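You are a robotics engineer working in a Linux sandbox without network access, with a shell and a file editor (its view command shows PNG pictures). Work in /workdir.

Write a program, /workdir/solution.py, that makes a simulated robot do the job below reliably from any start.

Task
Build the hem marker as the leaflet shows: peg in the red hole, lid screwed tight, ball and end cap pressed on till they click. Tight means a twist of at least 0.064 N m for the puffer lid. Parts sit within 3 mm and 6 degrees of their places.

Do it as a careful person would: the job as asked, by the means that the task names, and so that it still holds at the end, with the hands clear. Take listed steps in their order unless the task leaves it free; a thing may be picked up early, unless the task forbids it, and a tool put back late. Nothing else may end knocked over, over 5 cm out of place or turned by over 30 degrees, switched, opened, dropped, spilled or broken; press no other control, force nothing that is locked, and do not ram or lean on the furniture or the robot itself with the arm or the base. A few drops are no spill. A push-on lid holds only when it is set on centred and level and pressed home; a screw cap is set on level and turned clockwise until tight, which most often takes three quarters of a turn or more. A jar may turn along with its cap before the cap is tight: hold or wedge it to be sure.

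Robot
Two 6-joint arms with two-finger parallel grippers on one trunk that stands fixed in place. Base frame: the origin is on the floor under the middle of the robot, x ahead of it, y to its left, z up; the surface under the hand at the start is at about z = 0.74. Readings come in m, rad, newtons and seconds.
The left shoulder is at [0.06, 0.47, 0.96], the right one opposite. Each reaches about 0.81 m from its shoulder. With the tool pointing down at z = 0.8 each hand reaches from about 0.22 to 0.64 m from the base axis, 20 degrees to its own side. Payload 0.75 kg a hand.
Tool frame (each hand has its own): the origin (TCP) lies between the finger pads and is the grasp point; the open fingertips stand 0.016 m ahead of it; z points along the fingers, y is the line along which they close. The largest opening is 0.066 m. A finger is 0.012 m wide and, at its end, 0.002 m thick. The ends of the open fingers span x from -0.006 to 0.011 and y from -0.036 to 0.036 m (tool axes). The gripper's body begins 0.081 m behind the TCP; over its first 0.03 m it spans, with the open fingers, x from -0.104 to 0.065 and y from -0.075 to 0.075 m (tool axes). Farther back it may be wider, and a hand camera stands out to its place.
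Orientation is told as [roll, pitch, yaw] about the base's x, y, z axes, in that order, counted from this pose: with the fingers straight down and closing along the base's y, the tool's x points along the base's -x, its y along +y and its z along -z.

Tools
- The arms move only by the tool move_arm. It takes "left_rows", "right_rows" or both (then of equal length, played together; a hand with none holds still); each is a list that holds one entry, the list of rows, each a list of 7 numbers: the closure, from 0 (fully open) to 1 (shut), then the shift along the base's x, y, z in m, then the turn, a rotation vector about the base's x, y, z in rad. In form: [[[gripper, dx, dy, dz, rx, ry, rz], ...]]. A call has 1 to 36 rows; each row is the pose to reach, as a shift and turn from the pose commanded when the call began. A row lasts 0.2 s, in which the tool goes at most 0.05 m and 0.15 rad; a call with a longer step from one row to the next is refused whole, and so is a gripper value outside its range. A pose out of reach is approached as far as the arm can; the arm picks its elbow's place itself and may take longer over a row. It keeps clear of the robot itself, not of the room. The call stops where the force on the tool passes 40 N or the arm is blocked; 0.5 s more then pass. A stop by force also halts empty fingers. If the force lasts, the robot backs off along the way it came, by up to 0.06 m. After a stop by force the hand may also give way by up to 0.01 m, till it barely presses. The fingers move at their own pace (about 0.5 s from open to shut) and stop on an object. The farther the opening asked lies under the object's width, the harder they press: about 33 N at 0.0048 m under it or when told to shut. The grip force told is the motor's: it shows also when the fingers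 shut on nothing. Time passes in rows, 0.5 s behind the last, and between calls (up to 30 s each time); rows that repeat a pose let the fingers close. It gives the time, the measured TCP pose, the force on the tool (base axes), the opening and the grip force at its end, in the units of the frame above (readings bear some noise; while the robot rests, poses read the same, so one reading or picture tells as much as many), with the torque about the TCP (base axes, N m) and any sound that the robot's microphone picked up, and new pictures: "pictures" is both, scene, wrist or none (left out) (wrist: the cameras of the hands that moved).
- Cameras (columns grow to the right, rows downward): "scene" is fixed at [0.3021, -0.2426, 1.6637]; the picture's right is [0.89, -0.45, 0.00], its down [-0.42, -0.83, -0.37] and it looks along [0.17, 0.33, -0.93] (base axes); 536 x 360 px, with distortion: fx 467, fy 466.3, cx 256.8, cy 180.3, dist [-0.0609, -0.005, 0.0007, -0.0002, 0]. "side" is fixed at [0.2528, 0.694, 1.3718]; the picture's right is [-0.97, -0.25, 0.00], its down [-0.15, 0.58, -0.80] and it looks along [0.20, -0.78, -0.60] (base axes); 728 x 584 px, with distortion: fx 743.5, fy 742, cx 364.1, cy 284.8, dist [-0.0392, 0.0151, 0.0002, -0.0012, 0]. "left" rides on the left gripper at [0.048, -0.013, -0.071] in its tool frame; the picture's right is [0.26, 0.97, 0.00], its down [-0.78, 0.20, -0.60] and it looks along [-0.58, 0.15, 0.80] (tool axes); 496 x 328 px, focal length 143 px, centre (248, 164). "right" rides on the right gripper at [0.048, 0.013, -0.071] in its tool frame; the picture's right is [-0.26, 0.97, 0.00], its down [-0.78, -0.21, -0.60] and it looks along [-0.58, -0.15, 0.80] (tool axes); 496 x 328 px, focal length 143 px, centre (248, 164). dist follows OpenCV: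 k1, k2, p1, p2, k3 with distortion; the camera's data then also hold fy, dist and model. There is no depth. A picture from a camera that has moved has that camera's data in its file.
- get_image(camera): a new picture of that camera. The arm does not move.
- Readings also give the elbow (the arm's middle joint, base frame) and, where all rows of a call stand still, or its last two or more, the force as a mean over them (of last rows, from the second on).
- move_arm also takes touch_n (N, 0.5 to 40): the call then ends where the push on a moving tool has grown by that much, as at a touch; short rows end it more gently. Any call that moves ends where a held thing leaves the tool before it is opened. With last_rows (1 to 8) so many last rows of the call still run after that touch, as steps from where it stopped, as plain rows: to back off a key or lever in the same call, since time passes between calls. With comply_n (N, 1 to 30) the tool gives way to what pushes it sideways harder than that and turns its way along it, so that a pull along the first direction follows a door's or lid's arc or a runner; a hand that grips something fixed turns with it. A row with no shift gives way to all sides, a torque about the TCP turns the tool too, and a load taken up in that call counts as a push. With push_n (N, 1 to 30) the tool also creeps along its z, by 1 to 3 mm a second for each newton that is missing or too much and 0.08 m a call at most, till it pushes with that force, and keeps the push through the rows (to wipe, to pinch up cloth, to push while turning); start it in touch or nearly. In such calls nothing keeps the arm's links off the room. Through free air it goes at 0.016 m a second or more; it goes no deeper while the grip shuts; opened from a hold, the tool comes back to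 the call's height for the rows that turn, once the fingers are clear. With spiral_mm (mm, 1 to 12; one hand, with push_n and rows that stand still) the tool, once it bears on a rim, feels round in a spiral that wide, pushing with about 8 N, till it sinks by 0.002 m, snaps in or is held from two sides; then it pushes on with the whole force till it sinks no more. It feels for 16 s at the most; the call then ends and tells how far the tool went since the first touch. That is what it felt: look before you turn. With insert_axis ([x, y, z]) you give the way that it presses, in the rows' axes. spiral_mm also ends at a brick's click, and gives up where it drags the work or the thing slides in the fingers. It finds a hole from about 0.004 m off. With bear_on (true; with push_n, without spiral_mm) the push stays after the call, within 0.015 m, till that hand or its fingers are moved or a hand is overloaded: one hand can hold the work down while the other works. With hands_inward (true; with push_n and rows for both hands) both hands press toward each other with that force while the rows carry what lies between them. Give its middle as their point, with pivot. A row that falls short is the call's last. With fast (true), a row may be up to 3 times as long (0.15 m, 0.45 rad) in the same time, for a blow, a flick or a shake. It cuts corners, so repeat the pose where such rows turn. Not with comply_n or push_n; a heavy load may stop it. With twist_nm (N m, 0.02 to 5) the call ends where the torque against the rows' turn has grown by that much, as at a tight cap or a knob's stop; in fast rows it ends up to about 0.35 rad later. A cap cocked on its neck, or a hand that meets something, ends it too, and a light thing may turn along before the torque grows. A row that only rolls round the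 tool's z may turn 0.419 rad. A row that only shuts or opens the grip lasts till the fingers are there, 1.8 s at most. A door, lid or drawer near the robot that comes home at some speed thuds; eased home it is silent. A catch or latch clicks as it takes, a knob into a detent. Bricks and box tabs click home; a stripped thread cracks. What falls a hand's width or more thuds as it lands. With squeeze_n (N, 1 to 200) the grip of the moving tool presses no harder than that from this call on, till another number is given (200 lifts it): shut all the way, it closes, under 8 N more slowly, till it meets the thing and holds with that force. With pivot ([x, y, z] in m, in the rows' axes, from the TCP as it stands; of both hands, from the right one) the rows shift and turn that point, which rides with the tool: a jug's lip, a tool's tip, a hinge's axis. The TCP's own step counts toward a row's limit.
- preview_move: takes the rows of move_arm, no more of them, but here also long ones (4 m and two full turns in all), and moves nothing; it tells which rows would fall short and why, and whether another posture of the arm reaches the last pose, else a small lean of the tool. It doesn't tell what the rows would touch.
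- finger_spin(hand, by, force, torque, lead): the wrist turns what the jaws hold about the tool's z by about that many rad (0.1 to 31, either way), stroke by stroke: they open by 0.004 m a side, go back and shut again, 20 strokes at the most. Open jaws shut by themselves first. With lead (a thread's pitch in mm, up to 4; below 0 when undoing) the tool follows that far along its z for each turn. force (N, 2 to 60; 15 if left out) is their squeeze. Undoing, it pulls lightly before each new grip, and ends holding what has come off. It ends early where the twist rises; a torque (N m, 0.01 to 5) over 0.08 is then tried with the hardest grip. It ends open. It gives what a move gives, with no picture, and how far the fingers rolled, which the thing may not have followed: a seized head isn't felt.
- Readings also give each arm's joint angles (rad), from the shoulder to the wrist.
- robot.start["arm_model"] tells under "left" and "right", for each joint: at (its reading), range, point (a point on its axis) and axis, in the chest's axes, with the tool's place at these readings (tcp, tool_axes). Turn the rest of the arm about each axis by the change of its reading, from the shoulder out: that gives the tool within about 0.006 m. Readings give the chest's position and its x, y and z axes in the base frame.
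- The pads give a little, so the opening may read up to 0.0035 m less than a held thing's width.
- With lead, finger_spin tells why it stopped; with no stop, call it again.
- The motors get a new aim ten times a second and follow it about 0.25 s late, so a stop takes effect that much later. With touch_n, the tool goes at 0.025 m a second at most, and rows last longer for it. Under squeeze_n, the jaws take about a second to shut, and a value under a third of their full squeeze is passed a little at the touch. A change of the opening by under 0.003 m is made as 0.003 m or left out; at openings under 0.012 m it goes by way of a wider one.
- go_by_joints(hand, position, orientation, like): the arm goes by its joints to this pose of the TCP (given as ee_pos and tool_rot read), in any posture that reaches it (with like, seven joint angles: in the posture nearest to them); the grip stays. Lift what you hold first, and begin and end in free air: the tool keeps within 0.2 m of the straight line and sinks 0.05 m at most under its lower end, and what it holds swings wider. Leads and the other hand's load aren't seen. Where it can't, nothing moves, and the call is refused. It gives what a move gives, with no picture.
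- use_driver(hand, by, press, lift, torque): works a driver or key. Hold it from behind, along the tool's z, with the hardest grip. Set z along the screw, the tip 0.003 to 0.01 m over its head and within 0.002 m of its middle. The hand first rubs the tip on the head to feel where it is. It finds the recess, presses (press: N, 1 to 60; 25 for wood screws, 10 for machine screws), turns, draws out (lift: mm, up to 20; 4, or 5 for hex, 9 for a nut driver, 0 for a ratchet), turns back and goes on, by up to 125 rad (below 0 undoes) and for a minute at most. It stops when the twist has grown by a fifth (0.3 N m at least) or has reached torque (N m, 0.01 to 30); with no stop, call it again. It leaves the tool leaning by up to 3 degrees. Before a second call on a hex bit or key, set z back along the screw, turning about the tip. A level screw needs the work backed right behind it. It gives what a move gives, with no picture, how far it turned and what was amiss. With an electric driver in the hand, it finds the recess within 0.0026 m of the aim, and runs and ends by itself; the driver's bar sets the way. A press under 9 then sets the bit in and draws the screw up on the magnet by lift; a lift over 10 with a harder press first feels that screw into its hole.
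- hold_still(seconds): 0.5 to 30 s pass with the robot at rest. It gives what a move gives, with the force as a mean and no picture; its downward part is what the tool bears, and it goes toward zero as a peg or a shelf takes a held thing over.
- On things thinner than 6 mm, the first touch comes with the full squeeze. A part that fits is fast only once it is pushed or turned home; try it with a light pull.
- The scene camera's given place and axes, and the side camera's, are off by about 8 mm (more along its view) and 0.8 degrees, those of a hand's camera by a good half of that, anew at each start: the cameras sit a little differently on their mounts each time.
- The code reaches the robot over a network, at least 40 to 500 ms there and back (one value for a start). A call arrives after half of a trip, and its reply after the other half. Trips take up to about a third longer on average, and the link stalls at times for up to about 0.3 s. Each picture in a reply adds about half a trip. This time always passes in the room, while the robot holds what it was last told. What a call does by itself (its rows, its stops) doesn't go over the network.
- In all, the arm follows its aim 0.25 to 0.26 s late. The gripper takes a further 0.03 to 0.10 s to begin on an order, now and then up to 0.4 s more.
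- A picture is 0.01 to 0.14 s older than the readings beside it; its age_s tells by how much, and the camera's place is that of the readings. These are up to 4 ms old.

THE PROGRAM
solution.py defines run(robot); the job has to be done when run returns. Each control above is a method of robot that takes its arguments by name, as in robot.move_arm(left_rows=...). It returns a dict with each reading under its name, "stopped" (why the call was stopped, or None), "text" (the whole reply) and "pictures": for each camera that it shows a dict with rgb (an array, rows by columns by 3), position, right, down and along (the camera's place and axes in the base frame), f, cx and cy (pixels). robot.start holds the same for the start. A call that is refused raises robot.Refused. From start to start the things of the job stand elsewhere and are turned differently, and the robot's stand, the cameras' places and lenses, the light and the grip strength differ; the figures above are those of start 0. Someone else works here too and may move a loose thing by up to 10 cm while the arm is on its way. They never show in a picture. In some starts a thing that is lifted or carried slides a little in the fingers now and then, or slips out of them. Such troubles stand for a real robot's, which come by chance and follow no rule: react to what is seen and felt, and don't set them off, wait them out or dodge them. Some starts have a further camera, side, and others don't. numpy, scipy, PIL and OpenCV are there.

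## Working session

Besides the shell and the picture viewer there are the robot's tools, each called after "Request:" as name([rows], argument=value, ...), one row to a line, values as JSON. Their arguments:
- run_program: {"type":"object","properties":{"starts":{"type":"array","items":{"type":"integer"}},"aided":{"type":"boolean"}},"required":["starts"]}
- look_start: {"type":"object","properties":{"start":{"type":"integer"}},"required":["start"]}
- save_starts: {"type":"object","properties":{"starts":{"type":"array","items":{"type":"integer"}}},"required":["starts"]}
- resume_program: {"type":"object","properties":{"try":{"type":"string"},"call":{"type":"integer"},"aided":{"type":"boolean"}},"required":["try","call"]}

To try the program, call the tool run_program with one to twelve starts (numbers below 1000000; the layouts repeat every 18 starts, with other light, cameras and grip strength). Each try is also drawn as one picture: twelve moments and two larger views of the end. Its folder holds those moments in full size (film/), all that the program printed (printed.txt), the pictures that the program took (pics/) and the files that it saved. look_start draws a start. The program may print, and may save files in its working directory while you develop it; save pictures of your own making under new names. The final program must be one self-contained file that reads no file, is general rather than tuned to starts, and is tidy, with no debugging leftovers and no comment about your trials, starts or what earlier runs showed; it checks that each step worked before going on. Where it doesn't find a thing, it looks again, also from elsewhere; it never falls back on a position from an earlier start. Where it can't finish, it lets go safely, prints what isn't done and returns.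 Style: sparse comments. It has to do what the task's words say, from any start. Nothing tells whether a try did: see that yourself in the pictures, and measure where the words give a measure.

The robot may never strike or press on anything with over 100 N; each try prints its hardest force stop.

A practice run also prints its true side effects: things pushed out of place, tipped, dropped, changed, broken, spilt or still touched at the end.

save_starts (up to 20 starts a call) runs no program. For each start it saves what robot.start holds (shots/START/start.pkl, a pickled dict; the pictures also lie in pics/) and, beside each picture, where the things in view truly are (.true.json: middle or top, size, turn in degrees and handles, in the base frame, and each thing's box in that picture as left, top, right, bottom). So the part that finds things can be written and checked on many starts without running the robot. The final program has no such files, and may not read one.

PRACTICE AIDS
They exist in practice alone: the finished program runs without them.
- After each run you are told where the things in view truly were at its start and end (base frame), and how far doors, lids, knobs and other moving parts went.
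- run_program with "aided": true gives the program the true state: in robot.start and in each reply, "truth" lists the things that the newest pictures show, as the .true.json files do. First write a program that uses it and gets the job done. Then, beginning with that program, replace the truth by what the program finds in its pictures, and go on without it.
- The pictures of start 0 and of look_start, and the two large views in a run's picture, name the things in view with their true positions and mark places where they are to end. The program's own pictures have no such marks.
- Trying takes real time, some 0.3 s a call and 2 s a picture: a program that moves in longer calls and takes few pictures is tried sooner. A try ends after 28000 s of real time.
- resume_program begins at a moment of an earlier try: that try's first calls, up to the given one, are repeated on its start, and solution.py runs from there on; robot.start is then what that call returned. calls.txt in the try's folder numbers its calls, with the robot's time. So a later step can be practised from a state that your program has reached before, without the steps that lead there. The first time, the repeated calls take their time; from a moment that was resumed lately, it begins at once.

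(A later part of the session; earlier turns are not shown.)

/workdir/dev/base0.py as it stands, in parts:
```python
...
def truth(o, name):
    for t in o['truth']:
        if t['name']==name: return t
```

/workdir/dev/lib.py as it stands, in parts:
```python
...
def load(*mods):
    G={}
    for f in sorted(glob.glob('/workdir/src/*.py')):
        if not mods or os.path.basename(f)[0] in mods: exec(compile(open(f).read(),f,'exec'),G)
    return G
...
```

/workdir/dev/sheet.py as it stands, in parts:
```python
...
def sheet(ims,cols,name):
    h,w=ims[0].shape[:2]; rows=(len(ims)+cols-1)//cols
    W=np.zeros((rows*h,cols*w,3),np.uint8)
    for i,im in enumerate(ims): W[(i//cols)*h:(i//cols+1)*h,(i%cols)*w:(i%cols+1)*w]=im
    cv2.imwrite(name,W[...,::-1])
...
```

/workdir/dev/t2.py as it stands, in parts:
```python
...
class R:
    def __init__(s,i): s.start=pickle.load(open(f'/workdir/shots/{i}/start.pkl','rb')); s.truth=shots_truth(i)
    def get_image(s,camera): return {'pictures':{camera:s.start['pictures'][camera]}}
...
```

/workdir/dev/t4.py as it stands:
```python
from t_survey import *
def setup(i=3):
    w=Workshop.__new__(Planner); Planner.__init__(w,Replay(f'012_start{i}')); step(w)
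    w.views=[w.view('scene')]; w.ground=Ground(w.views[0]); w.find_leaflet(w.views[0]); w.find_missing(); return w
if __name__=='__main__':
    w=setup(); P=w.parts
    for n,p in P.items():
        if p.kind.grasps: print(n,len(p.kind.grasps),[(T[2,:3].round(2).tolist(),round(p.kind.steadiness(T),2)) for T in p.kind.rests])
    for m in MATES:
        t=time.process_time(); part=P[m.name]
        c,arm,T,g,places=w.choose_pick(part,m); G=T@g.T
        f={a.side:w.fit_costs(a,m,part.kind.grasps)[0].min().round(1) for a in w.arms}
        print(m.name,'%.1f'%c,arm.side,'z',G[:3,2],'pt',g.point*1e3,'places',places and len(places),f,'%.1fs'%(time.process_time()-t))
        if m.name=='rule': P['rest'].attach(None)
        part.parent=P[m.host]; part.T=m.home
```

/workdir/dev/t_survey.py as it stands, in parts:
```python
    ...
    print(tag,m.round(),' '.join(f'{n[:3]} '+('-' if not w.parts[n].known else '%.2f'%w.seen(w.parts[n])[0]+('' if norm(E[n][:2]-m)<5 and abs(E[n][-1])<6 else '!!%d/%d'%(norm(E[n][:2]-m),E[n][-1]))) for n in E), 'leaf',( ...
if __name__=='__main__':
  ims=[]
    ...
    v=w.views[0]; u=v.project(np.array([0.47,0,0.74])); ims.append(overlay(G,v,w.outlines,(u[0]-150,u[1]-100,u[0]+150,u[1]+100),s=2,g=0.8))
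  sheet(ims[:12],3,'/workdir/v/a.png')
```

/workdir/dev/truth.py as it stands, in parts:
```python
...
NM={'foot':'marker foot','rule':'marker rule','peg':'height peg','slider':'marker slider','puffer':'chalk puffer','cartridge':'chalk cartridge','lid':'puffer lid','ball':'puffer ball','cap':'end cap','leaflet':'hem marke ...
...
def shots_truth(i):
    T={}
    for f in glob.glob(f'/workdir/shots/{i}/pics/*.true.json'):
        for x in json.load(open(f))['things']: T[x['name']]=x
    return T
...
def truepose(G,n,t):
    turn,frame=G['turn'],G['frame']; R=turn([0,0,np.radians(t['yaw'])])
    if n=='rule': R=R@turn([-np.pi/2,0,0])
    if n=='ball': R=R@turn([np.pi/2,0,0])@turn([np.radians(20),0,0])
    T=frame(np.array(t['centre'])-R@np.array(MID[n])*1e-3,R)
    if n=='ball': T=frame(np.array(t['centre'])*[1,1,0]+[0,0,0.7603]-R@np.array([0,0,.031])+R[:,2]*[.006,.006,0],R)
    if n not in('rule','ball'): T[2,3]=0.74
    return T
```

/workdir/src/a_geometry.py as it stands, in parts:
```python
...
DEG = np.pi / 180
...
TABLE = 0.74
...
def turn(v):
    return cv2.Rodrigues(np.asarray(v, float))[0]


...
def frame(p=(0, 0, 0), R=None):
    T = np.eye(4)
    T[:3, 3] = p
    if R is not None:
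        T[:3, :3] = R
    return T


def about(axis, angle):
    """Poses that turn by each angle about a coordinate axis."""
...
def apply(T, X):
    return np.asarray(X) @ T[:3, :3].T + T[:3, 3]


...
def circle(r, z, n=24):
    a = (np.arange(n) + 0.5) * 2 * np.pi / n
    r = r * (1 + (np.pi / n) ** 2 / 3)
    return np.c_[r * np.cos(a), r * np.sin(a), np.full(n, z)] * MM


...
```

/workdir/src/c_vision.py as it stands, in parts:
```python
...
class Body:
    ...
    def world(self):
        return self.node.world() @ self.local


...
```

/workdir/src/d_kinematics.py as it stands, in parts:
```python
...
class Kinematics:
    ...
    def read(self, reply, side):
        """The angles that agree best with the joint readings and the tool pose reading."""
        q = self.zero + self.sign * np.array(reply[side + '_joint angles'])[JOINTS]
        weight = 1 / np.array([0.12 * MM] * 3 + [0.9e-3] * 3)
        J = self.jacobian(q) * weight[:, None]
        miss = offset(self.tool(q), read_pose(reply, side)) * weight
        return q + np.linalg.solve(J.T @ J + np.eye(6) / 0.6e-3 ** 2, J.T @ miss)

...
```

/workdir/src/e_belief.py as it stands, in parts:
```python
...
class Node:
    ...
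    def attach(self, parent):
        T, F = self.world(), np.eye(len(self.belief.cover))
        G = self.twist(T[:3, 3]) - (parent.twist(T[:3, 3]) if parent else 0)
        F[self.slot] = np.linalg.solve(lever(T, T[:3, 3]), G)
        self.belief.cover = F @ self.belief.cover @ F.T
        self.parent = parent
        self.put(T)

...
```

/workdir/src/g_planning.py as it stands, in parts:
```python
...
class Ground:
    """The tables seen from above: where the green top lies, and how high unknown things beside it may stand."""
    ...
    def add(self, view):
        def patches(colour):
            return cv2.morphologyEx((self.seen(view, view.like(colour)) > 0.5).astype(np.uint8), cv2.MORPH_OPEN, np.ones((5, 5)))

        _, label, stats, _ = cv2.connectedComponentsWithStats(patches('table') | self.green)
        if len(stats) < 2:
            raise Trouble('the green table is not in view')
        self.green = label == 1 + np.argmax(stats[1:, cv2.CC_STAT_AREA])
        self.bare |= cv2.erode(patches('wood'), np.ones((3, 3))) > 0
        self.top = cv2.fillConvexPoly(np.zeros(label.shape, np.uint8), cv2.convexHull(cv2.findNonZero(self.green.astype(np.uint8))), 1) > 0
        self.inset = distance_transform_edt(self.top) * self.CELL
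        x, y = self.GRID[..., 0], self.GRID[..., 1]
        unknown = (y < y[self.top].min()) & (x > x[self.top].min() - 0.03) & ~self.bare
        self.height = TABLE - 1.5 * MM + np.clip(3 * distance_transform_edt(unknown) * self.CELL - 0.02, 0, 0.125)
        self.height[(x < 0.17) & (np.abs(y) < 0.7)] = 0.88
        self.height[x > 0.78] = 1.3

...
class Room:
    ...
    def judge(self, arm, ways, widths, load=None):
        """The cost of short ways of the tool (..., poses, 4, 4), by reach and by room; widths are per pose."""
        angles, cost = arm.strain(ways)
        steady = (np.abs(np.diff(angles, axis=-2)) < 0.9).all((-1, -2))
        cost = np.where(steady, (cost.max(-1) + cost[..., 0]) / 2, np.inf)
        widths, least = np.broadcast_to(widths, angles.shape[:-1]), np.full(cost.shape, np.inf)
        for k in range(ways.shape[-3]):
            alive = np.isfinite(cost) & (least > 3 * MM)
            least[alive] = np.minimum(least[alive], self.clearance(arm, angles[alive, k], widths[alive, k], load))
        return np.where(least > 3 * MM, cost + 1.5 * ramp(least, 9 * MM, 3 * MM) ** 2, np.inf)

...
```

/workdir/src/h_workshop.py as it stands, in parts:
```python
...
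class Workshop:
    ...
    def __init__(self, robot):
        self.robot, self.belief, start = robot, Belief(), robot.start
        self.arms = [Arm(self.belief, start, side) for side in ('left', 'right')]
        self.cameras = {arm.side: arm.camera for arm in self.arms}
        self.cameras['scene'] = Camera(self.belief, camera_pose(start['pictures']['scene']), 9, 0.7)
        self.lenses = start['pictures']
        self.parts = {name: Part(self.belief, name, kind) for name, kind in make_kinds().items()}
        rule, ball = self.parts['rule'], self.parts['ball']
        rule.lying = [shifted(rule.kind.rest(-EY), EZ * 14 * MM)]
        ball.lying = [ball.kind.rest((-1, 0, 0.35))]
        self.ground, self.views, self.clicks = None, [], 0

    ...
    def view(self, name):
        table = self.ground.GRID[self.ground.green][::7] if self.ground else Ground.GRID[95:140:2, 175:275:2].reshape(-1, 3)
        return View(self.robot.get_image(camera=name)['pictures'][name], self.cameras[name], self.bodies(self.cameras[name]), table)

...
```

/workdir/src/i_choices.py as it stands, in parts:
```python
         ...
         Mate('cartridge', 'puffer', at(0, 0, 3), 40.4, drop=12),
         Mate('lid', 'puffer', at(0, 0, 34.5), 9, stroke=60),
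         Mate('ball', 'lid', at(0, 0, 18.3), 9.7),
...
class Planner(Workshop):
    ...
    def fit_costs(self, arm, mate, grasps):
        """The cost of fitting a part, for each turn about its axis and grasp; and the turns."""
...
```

```bash
cd /workdir && sed -i 's/TABLE - 1.5 \* MM + np.clip/TABLE - 2.5 * MM + np.clip/; s/axis=-2)) < 0.9)/axis=-2)) < 1.3)/' src/g_planning.py && cd dev && python3 t4.py | tail -8; cat > t5.py <<'E'
from t4 import *
w=setup(); P=w.parts
P['rest'].attach(None)
for n in P: P[n].known=False
P['foot'].known=True; P['leaflet'].known=True; P['leaflet'].T=frame((0.62,0,TABLE))
res={}
for x,y in ((0.44,0),(0.48,0),(0.52,0),(0.48,0.08),(0.48,-0.08)):
  print(x,y,'   ',' '.join('%-8s'%m.name[:7] for m in MATES))
  for yaw in range(-270,90,22):
    P['foot'].T=frame((x,y,TABLE))@about(2,yaw*DEG); row=[]
    for m in MATES: P[m.name].known=False
    for m in MATES:
        part=P[m.name]; gs=part.kind.grasps
        if m.name in('rule',): gs=[g for g in gs if abs(g.T[0,1])>.9 and g.T[1,2]>0.3]
        if m.name in('slider','puffer','cartridge','lid','cap'): gs=[g for g in gs if g.T[2,2]<-0.45]
        if part.kind.round: gs=[g for g in gs if g.cost>0.1]
        row.append('/'.join(('%.1f'%c if c<9 else ' - ') for c in [w.fit_costs(a,m,gs)[0].min() for a in w.arms]))
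        part.parent=P[m.host]; part.T=m.home; part.known=True
    print('%10d  '%yaw,'  '.join(row))
E
python3 t5.py
```

```text
rule 2.4 right z [ 0.01  0.5  -0.87] pt [ 0.  0. 95.] places None {'left': np.float64(0.5), 'right': np.float64(1.0)} 0.2s
peg 8.4 left z [ 0.74 -0.07 -0.67] pt [0.  0.  8.5] places 47 {'left': np.float64(1.2), 'right': np.float64(1.3)} 1.2s
slider 1.2 left z [-0.24 -0.83 -0.5 ] pt [ 0.  0. 30.] places None {'left': np.float64(0.8), 'right': np.float64(0.8)} 0.1s
puffer 3.6 left z [ 0.1  -0.58 -0.81] pt [ 0.  0. 29.] places 83 {'left': np.float64(2.9), 'right': np.float64(0.7)} 1.6s
cartridge 1.8 right z [ 0.69  0.28 -0.67] pt [ 0.  0. 38.] places None {'left': np.float64(1.4), 'right': np.float64(1.2)} 0.5s
lid inf left z [-0.  0. -1.] pt [ 0.   0.  12.5] places [] {'left': np.float64(inf), 'right': np.float64(inf)} 1.2s
ball inf left z [ 0.89 -0.31 -0.34] pt [ 0.  0. 31.] places 51 {'left': np.float64(1.0), 'right': np.float64(0.3)} 1.2s
cap 1.9 left z [-0.14 -0.73 -0.67] pt [0.  0.  8.5] places None {'left': np.float64(0.5), 'right': np.float64(0.6)} 0.4s
0.44 0     rule     peg      slider   puffer   cartrid  lid      ball     cap     
      -270    - / -   2.5/2.0  0.4/0.4  0.4/ -   1.2/1.4  1.1/ -   0.4/0.6  0.5/0.5
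      -248    - / -   1.6/ -   0.5/0.6  0.4/ -   1.2/1.3  0.7/ -   0.4/0.5  0.5/0.5
      -226    - / -   1.5/ -   0.7/1.0  0.4/ -   1.1/1.2  0.7/2.1  0.4/0.5  0.5/0.9
      -204   2.1/ -   1.2/ -   0.6/0.7  0.4/3.0  1.2/1.1  0.9/ -   0.4/0.5  0.5/0.8
      -182   0.3/ -   1.0/ -   0.5/0.6  0.5/0.6  1.2/1.2  1.1/1.3  0.4/0.4  0.6/0.6
      -160   0.4/ -   0.7/2.0  0.7/0.5  2.7/0.4  1.2/1.2  1.8/1.0  0.5/0.4  0.6/0.5
      -138   0.3/ -   1.2/1.6  1.1/0.6   - /0.4  1.2/1.1  1.7/0.7  0.5/0.4  1.0/0.5
      -116   0.3/ -   1.2/1.5  0.6/0.5   - /0.4  1.3/1.2   - /0.7  0.5/0.4  0.6/0.5
       -94   0.3/0.8  1.2/1.2  0.4/0.4   - /0.4  1.3/1.2   - /1.0  0.6/0.4  0.5/0.5
       -72   0.9/0.3  1.2/1.2  0.5/0.6   - /0.7  2.3/1.2   - /1.2  0.7/0.4  0.5/0.6
       -50    - /0.4  1.5/0.7  1.1/0.8   - / -    - /1.2   - /1.5  0.7/0.5  0.5/0.6
       -28    - /0.2  1.6/0.9  0.4/1.0   - / -   2.1/1.2   - / -   0.6/0.5  0.5/0.6
        -6    - /0.3   - /0.7  0.4/0.6   - / -   1.4/1.3   - / -   0.6/0.5  0.5/0.6
        16    - /0.3   - /1.1  0.6/0.4   - / -   1.3/1.4   - / -   0.5/0.5  0.6/0.5
        38    - /2.1   - /1.4  1.1/0.8   - / -   1.2/3.2   - / -   0.5/0.7  1.0/0.5
        60    - / -    - /1.6  0.7/1.0  2.1/ -   1.1/3.5  1.6/ -   0.5/0.7  0.7/0.5
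        82    - / -    - /1.8  0.5/0.4  0.5/ -   1.2/1.5  1.1/ -   0.4/0.5  0.5/0.5
0.48 0     rule     peg      slider   puffer   cartrid  lid      ball     cap     
      -270    - / -    - / -   0.6/0.5  0.5/ -   1.2/1.4  1.7/ -   0.5/0.7  0.6/0.5
      -248    - / -   1.9/ -   1.1/0.8  0.4/ -   1.2/1.3  1.3/ -   0.5/0.6  0.6/0.7
      -226    - / -   1.6/ -   0.9/0.9  0.4/ -   1.2/1.3  1.5/ -   0.5/0.6  0.7/1.1
      -204    - / -   1.4/ -   0.7/1.0  0.5/ -   1.2/1.2  1.6/ -   0.5/0.5  0.6/0.8
      -182   0.6/ -   1.2/ -   0.7/0.8  0.7/0.7  1.2/1.2   - /1.8  0.5/0.5  0.6/0.6
      -160   0.4/ -   0.8/2.2  1.0/0.5   - /0.5  1.2/1.2   - /1.6  0.5/0.5  0.6/0.6
      -138   0.6/ -   1.2/1.6  0.9/0.9   - /0.4  1.3/1.1   - /1.3  0.5/0.5  1.2/0.6
      -116   0.3/ -   0.7/1.5  0.8/1.0   - /0.5  1.4/1.2   - /1.5  0.6/0.5  0.6/0.6
       -94   0.3/1.6  1.2/1.2  0.5/0.5   - /0.5  1.4/1.2   - /1.7  0.8/0.5  0.6/0.6
       -72   1.8/0.4  1.3/0.9  0.5/0.7   - /1.5  2.2/1.2   - / -   0.7/0.5  0.5/0.7
       -50    - /0.5  1.5/0.8  0.8/0.9   - / -    - /1.3   - / -   1.4/0.5  0.5/1.0
       -28    - /0.5  1.7/0.7  0.5/0.8   - / -   2.6/1.4   - / -   0.7/0.5  0.5/0.7
        -6    - /0.3   - /0.8  0.5/0.6   - / -   1.4/1.4   - / -   0.7/0.6  0.5/0.6
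        16    - /0.7   - /1.2  0.8/0.4   - / -   1.3/1.8   - / -   0.6/0.6  0.7/0.5
        38    - / -    - /1.5  0.9/0.6   - / -   1.3/ -    - / -   0.5/0.9  1.1/0.5
        60    - / -    - /1.6  1.1/0.6   - / -   1.2/3.7   - / -   0.5/0.8  0.8/0.5
        82    - / -    - /2.1  0.8/0.4  0.7/ -   1.2/1.8  1.8/ -   0.5/0.6  0.6/0.5
0.52 0     rule     peg      slider   puffer   cartrid  lid      ball     cap     
      -270    - / -    - / -   1.2/0.8  0.7/ -   1.2/1.8   - / -   0.5/1.1  0.7/0.6
      -248    - / -   2.4/ -   0.9/1.0  0.5/ -   1.2/1.5   - / -   0.5/0.7  0.9/0.9
      -226    - / -   1.8/ -   1.3/1.5  0.8/ -   1.3/1.4   - / -   0.5/0.6  0.9/1.2
      -204    - / -   1.6/ -   0.9/1.0  0.5/ -   1.2/1.4   - / -   0.5/0.5  1.0/1.1
      -182   2.1/ -   1.3/ -   1.1/1.4  0.7/0.8  1.3/1.2   - / -   0.5/0.5  0.7/0.7
      -160   0.5/ -   0.9/2.8  0.9/0.7   - /0.5  1.4/1.2   - / -   0.6/0.5  0.8/0.7
      -138   0.7/ -   1.2/1.8  1.6/1.3   - /0.8  1.4/1.2   - / -   0.6/0.5  1.2/0.9
      -116   0.6/ -   0.8/1.6  1.3/1.0   - /0.5  1.5/1.2   - / -   0.7/0.5  0.9/0.9
       -94   0.4/2.9  1.1/1.3  0.8/1.0   - /0.7  1.5/1.3   - / -   1.0/0.5  0.6/0.8
       -72   3.8/0.5  1.4/1.0  0.6/0.8   - / -   2.1/1.4   - / -   0.8/0.6  0.5/0.7
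       -50    - /0.7  1.6/1.1  0.8/1.6   - / -    - /1.5   - / -   1.4/0.6  0.7/1.2
       -28    - /0.6  1.8/0.8  0.9/1.4   - / -   2.9/1.5   - / -   0.8/0.7  0.6/1.1
        -6    - /0.4   - /1.0  0.6/0.7   - / -   2.3/1.6   - / -   1.0/1.0  0.6/0.6
        16    - /2.5   - /1.3  0.8/0.5   - / -   1.5/2.1   - / -   0.7/0.7  0.8/0.6
        38    - / -    - /1.5  1.4/0.8   - / -   1.4/ -    - / -   0.6/1.1  1.1/0.6
        60    - / -    - /1.7  1.3/0.9   - / -   1.4/3.3   - / -   0.6/0.8  1.2/0.6
        82    - / -    - / -   1.3/0.5  1.4/ -   1.2/2.4   - / -   0.5/0.9  0.9/0.6
0.48 0.08     rule     peg      slider   puffer   cartrid  lid      ball     cap     
      -270    - / -   2.5/ -   0.4/1.4  0.4/ -   1.1/ -   0.6/ -   0.4/1.8  0.5/0.8
      -248    - / -   1.6/ -   0.4/1.0  0.3/ -   1.0/2.5  0.4/ -   0.3/1.1  0.5/1.1
      -226    - / -   1.5/ -   0.8/1.9  0.3/ -   1.0/1.8  0.3/ -   0.3/0.8  0.5/1.5
      -204   1.7/ -   1.3/ -   0.6/1.9  0.3/ -   1.1/1.6  0.3/ -   0.3/0.8  0.5/1.9
      -182   0.3/ -   1.0/ -   0.4/ -   0.4/ -   1.1/1.4  0.4/ -   0.4/0.7  0.5/1.4
      -160   0.2/ -   0.7/ -   0.5/1.1  0.5/0.7  1.2/1.4  0.9/ -   0.4/0.6  0.5/1.5
      -138   0.2/ -   1.2/2.6  0.8/1.8  2.0/0.8  1.2/1.4  1.2/ -   0.4/0.6  0.6/1.6
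      -116   0.2/ -   0.6/2.0  0.7/1.8   - /0.8  1.2/1.4   - / -   0.4/0.6  0.6/1.6
       -94   0.2/ -   1.2/1.8  0.4/1.2   - /0.7  1.2/1.4   - / -   0.5/0.6  0.5/1.5
       -72   0.2/2.0  1.2/1.5  0.4/ -    - / -   1.3/1.4   - / -   0.5/0.7  0.4/1.3
       -50   1.0/0.8  1.3/1.0  1.4/1.9   - / -   2.2/1.6   - / -   0.5/0.8  0.4/1.8
       -28    - /1.2  1.6/1.0  1.0/1.8   - / -   1.8/1.8   - / -   0.5/0.8  0.4/1.4
        -6    - /0.6  1.9/1.2  0.3/1.0   - / -   1.3/2.4   - / -   0.5/1.1  0.4/1.0
        16    - /3.8   - /1.4  0.4/1.3   - / -   1.2/ -    - / -   0.5/2.4  0.5/0.9
        38    - / -    - /1.6  0.7/1.2  2.9/ -   1.2/3.7  1.4/ -   0.4/1.0  0.6/0.7
        60    - / -    - /1.8  0.8/1.8  1.7/ -   1.1/ -   1.3/ -   0.4/1.2  0.5/0.9
        82    - / -    - / -   0.4/0.7  0.4/ -   1.1/3.6  0.7/ -   0.4/1.5  0.5/0.7
0.48 -0.08     rule     peg      slider   puffer   cartrid  lid      ball     cap     
      -270    - / -    - /3.6  1.5/0.3  0.8/ -   1.4/1.2   - / -   0.6/0.5  1.3/0.4
      -248    - / -   3.0/ -   1.8/0.7  0.8/ -   1.4/1.2   - / -   0.6/0.5  1.7/0.5
      -226    - / -   2.0/ -   1.8/0.7  0.8/2.2  1.4/1.1   - /1.5  0.6/0.4  1.4/0.8
      -204    - / -   2.0/ -   1.1/0.6  0.7/0.7  1.4/1.2   - /0.9  0.6/0.4  1.7/0.5
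      -182   3.0/ -   1.5/2.3   - /0.4  3.1/0.4  1.5/1.0   - /0.5  0.7/0.4  1.4/0.5
      -160   0.8/ -   1.1/1.6  1.6/0.5   - /0.3  1.5/1.0   - /0.3  0.7/0.3  1.7/0.5
      -138   2.0/ -   1.3/1.5  2.0/0.8   - /0.3  1.8/1.0   - /0.3  0.8/0.3  1.8/0.5
      -116   0.6/1.3  1.1/1.2  1.0/0.5   - /0.3  2.4/1.1   - /0.3  1.1/0.3  1.3/0.5
       -94   2.5/0.3  1.4/0.9  1.9/0.4   - /0.4   - /1.1   - /0.5  2.6/0.4  0.7/0.5
       -72    - /0.2  1.6/0.6  1.0/0.6   - /0.6  3.3/1.2   - /0.9  1.0/0.4  0.9/0.6
       -50    - /0.2  1.8/1.2  2.1/0.7   - /2.1   - /1.2   - /1.3  1.9/0.4  0.8/0.6
       -28    - /0.2  2.8/0.6  0.7/0.7   - / -   3.2/1.2   - / -   1.2/0.5  0.7/0.6
        -6    - /0.2   - /1.2  2.0/0.4   - / -   3.1/1.2   - / -   1.8/0.5  0.9/0.4
        16    - /0.3   - /1.2  1.4/0.4   - / -   2.0/1.3   - / -   0.8/0.5  1.6/0.4
        38    - /1.2   - /1.4  2.0/1.5   - / -   1.9/2.2   - / -   0.8/0.5  1.6/0.4
        60    - / -    - /1.6  1.4/0.9   - / -   1.6/1.7   - / -   0.7/0.5  1.6/0.4
        82    - / -    - /2.1  2.7/0.3  1.8/ -   1.4/1.3   - / -   0.6/0.5  1.7/0.4
```

```bash
cd /workdir && sed -i 's/stroke=60/stroke=50/' src/i_choices.py && cd dev && cat > t6.py <<'E'
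import pickle
from t_survey import *
class R:
    def __init__(s,i): s.start=pickle.load(open(f'/workdir/shots/{i}/start.pkl','rb')); s.truth=shots_truth(i)
    def get_image(s,camera): return {'pictures':{camera:s.start['pictures'][camera]}}
def layout(i,cls=None):
    w=(cls or Planner)(R(i)); v=w.view('scene'); w.ground=Ground(v)
    for n,p in w.parts.items():
        t=w.robot.truth.get(NM[n])
        if t: p.T=truepose(G,n,t); p.known=True
        else: print('no',n)
    return w
if __name__=='__main__':
  ims=[]
  for i in range(18):
    w=layout(i); im=np.full((450*2,250*2,3),255,np.uint8); s=500
    im[cv2.resize(w.ground.top.T.astype(np.uint8),None,fx=2,fy=2)>0]=(190,220,190)
    for n,p in w.parts.items():
        if p.known:
            for pc in p.kind.shape:
                if isinstance(pc,Solid):
                    X=apply(p.world(),pc.points); uv=((X[:,:2]-Ground.CORNER)*s).round().astype(np.int32)
                    cv2.fillConvexPoly(im,cv2.convexHull(uv),{'white':(255,255,255),'navy':(40,60,130),'wood':(200,170,90),'brass':(230,200,0),'red':(220,0,0),'steel':(150,150,150),'black':(0,0,0),'sky':(60,140,255),'orange':(255,110,0)}[pc.colour] if n!='leaflet' else (170,170,170))
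    for y in (-.47,.47): cv2.circle(im,(30,int((y+.9)*s)),int(.58*s),(255,0,255))
    im=np.ascontiguousarray(im[255:645,120:350][::-1,::-1].transpose(1,0,2)); cv2.putText(im,str(i),(3,14),0,0.5,(0,0,0)); ims.append(im)
  sheet(ims,4,'/workdir/v/a.png')
E
python3 t6.py
```

```text
no leaflet
no leaflet
no leaflet
no leaflet
```

View /workdir/v/a.png

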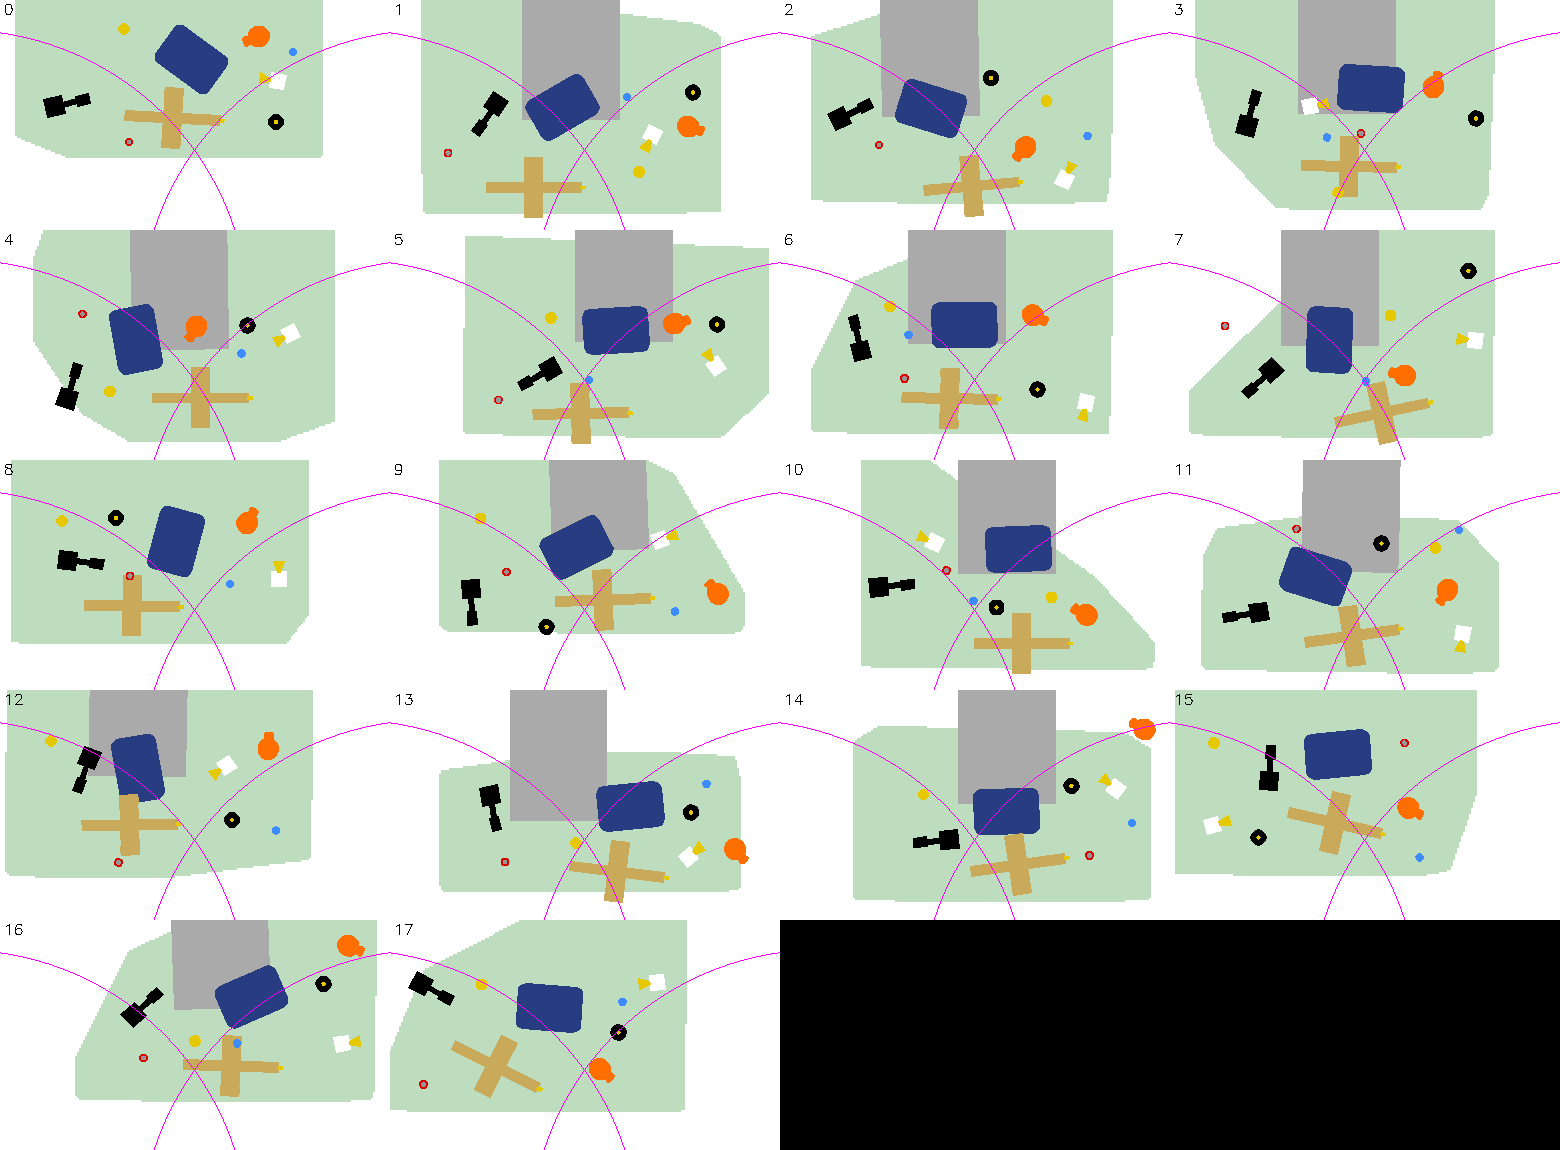

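```bash
cd /workdir/dev && python3 - <<'E'
s=open('truth.py').read()
s=s.replace("    if n=='rule': R=R@turn([-np.pi/2,0,0])","    if n in('leaflet','rest'): R=R@turn([0,0,np.pi/2])\n    if n=='rule': R=R@turn([-np.pi/2,0,0])")
open('truth.py','w').write(s)
E
cat > t5.py <<'E'
from t4 import *
w=setup(); P=w.parts
print(w.robot.truth[NM['leaflet']],w.robot.truth[NM['rest']],w.robot.truth[NM['rule']],P['rest'].world())
P['rest'].attach(None)
for n in P: P[n].known=False
P['foot'].known=True; P['leaflet'].known=True; P['leaflet'].T=frame((0.62,0,TABLE))
for m in MATES[:5]: part=P[m.name]; part.parent=P[m.host]; part.T=m.home; part.known=True
m=MATES[5]; gs=[g for g in P['lid'].kind.grasps if g.cost>0.1]
yaws=range(-240,-20,22); print(' '*10,' '.join('%-13d'%y for y in yaws))
for x,y in ((0.48,0),(0.52,0),(0.55,0),(0.58,0),(0.52,-0.05),(0.55,-0.05),(0.55,-0.1)):
    row=[]
    for yaw in yaws:
        P['foot'].T=frame((x,y,TABLE))@about(2,yaw*DEG); out=[]
        for a in w.arms:
            c=w.fit_costs(a,m,gs)[0].min(0); g=gs[c.argmin()]
            out.append('%.1f@%2d'%(c.min(),np.arccos(-g.T[2,2])/DEG) if c.min()<9 else '   -  ')
        row.append('/'.join(out))
    print('%.2f %5.2f'%(x,y),' '.join(row))
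E
python3 t5.py
```

```text
{'name': 'hem marker leaflet', 'centre': [0.682, 0.035, 0.873], 'size': [0.42, 0.193, 0.265], 'yaw': -90.0, 'tilt': 0, 'foot_top_z': [0.74, 1.005]} {'name': 'rule rest', 'centre': [0.366, 0.031, 0.747], 'size': [0.12, 0.036, 0.014], 'yaw': -91.0, 'tilt': 0, 'foot_top_z': [0.74, 0.754]} {'name': 'marker rule', 'centre': [0.366, 0.027, 0.76], 'size': [0.02, 0.012, 0.198], 'yaw': 179.0, 'tilt': 90, 'foot_top_z': [0.754, 0.766]} [[-1.   -0.03 -0.    0.36]
 [ 0.03 -1.    0.    0.04]
 [-0.    0.    1.    0.74]
 [ 0.    0.    0.    1.  ]]
           -240          -218          -196          -174          -152          -130          -108          -86           -64           -42          
0.48  0.00 0.8@24/2.3@72 0.8@24/1.6@36 0.8@24/1.5@72 1.0@36/0.8@24 1.7@59/0.8@24    -  /0.7@24 3.0@84/0.8@24    -  /0.9@24    -  /1.2@36    -  /1.8@48
0.52  0.00 1.4@24/   -   1.5@24/1.9@48 1.4@36/1.9@59 1.6@36/1.6@36 2.1@84/1.3@36    -  /1.2@36    -  /1.4@36    -  /1.8@59    -  /1.9@48    -  /   -  
0.55  0.00 1.9@48/   -   1.8@36/   -   1.7@48/   -      -  /2.3@72    -  /1.9@48    -  /1.8@36    -  /1.7@48    -  /   -      -  /   -      -  /   -  
0.58  0.00    -  /   -      -  /   -      -  /   -      -  /   -      -  /   -      -  /   -      -  /   -      -  /   -      -  /   -      -  /   -  
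0.52 -0.05 2.0@48/   -      -  /1.6@59    -  /1.1@36    -  /0.8@24    -  /0.7@24    -  /0.7@24    -  /0.8@24    -  /0.9@24    -  /1.3@36    -  /1.9@59
0.55 -0.05    -  /2.0@48    -  /2.1@59    -  /1.5@36    -  /1.3@24    -  /1.0@24    -  /1.0@24    -  /1.2@24    -  /1.3@36    -  /1.8@48    -  /   -  
0.55 -0.10    -  /1.8@59    -  /1.2@36    -  /0.8@24    -  /0.7@24    -  /0.7@24    -  /0.7@24    -  /0.7@24    -  /0.9@24    -  /1.4@72    -  /   -  
```

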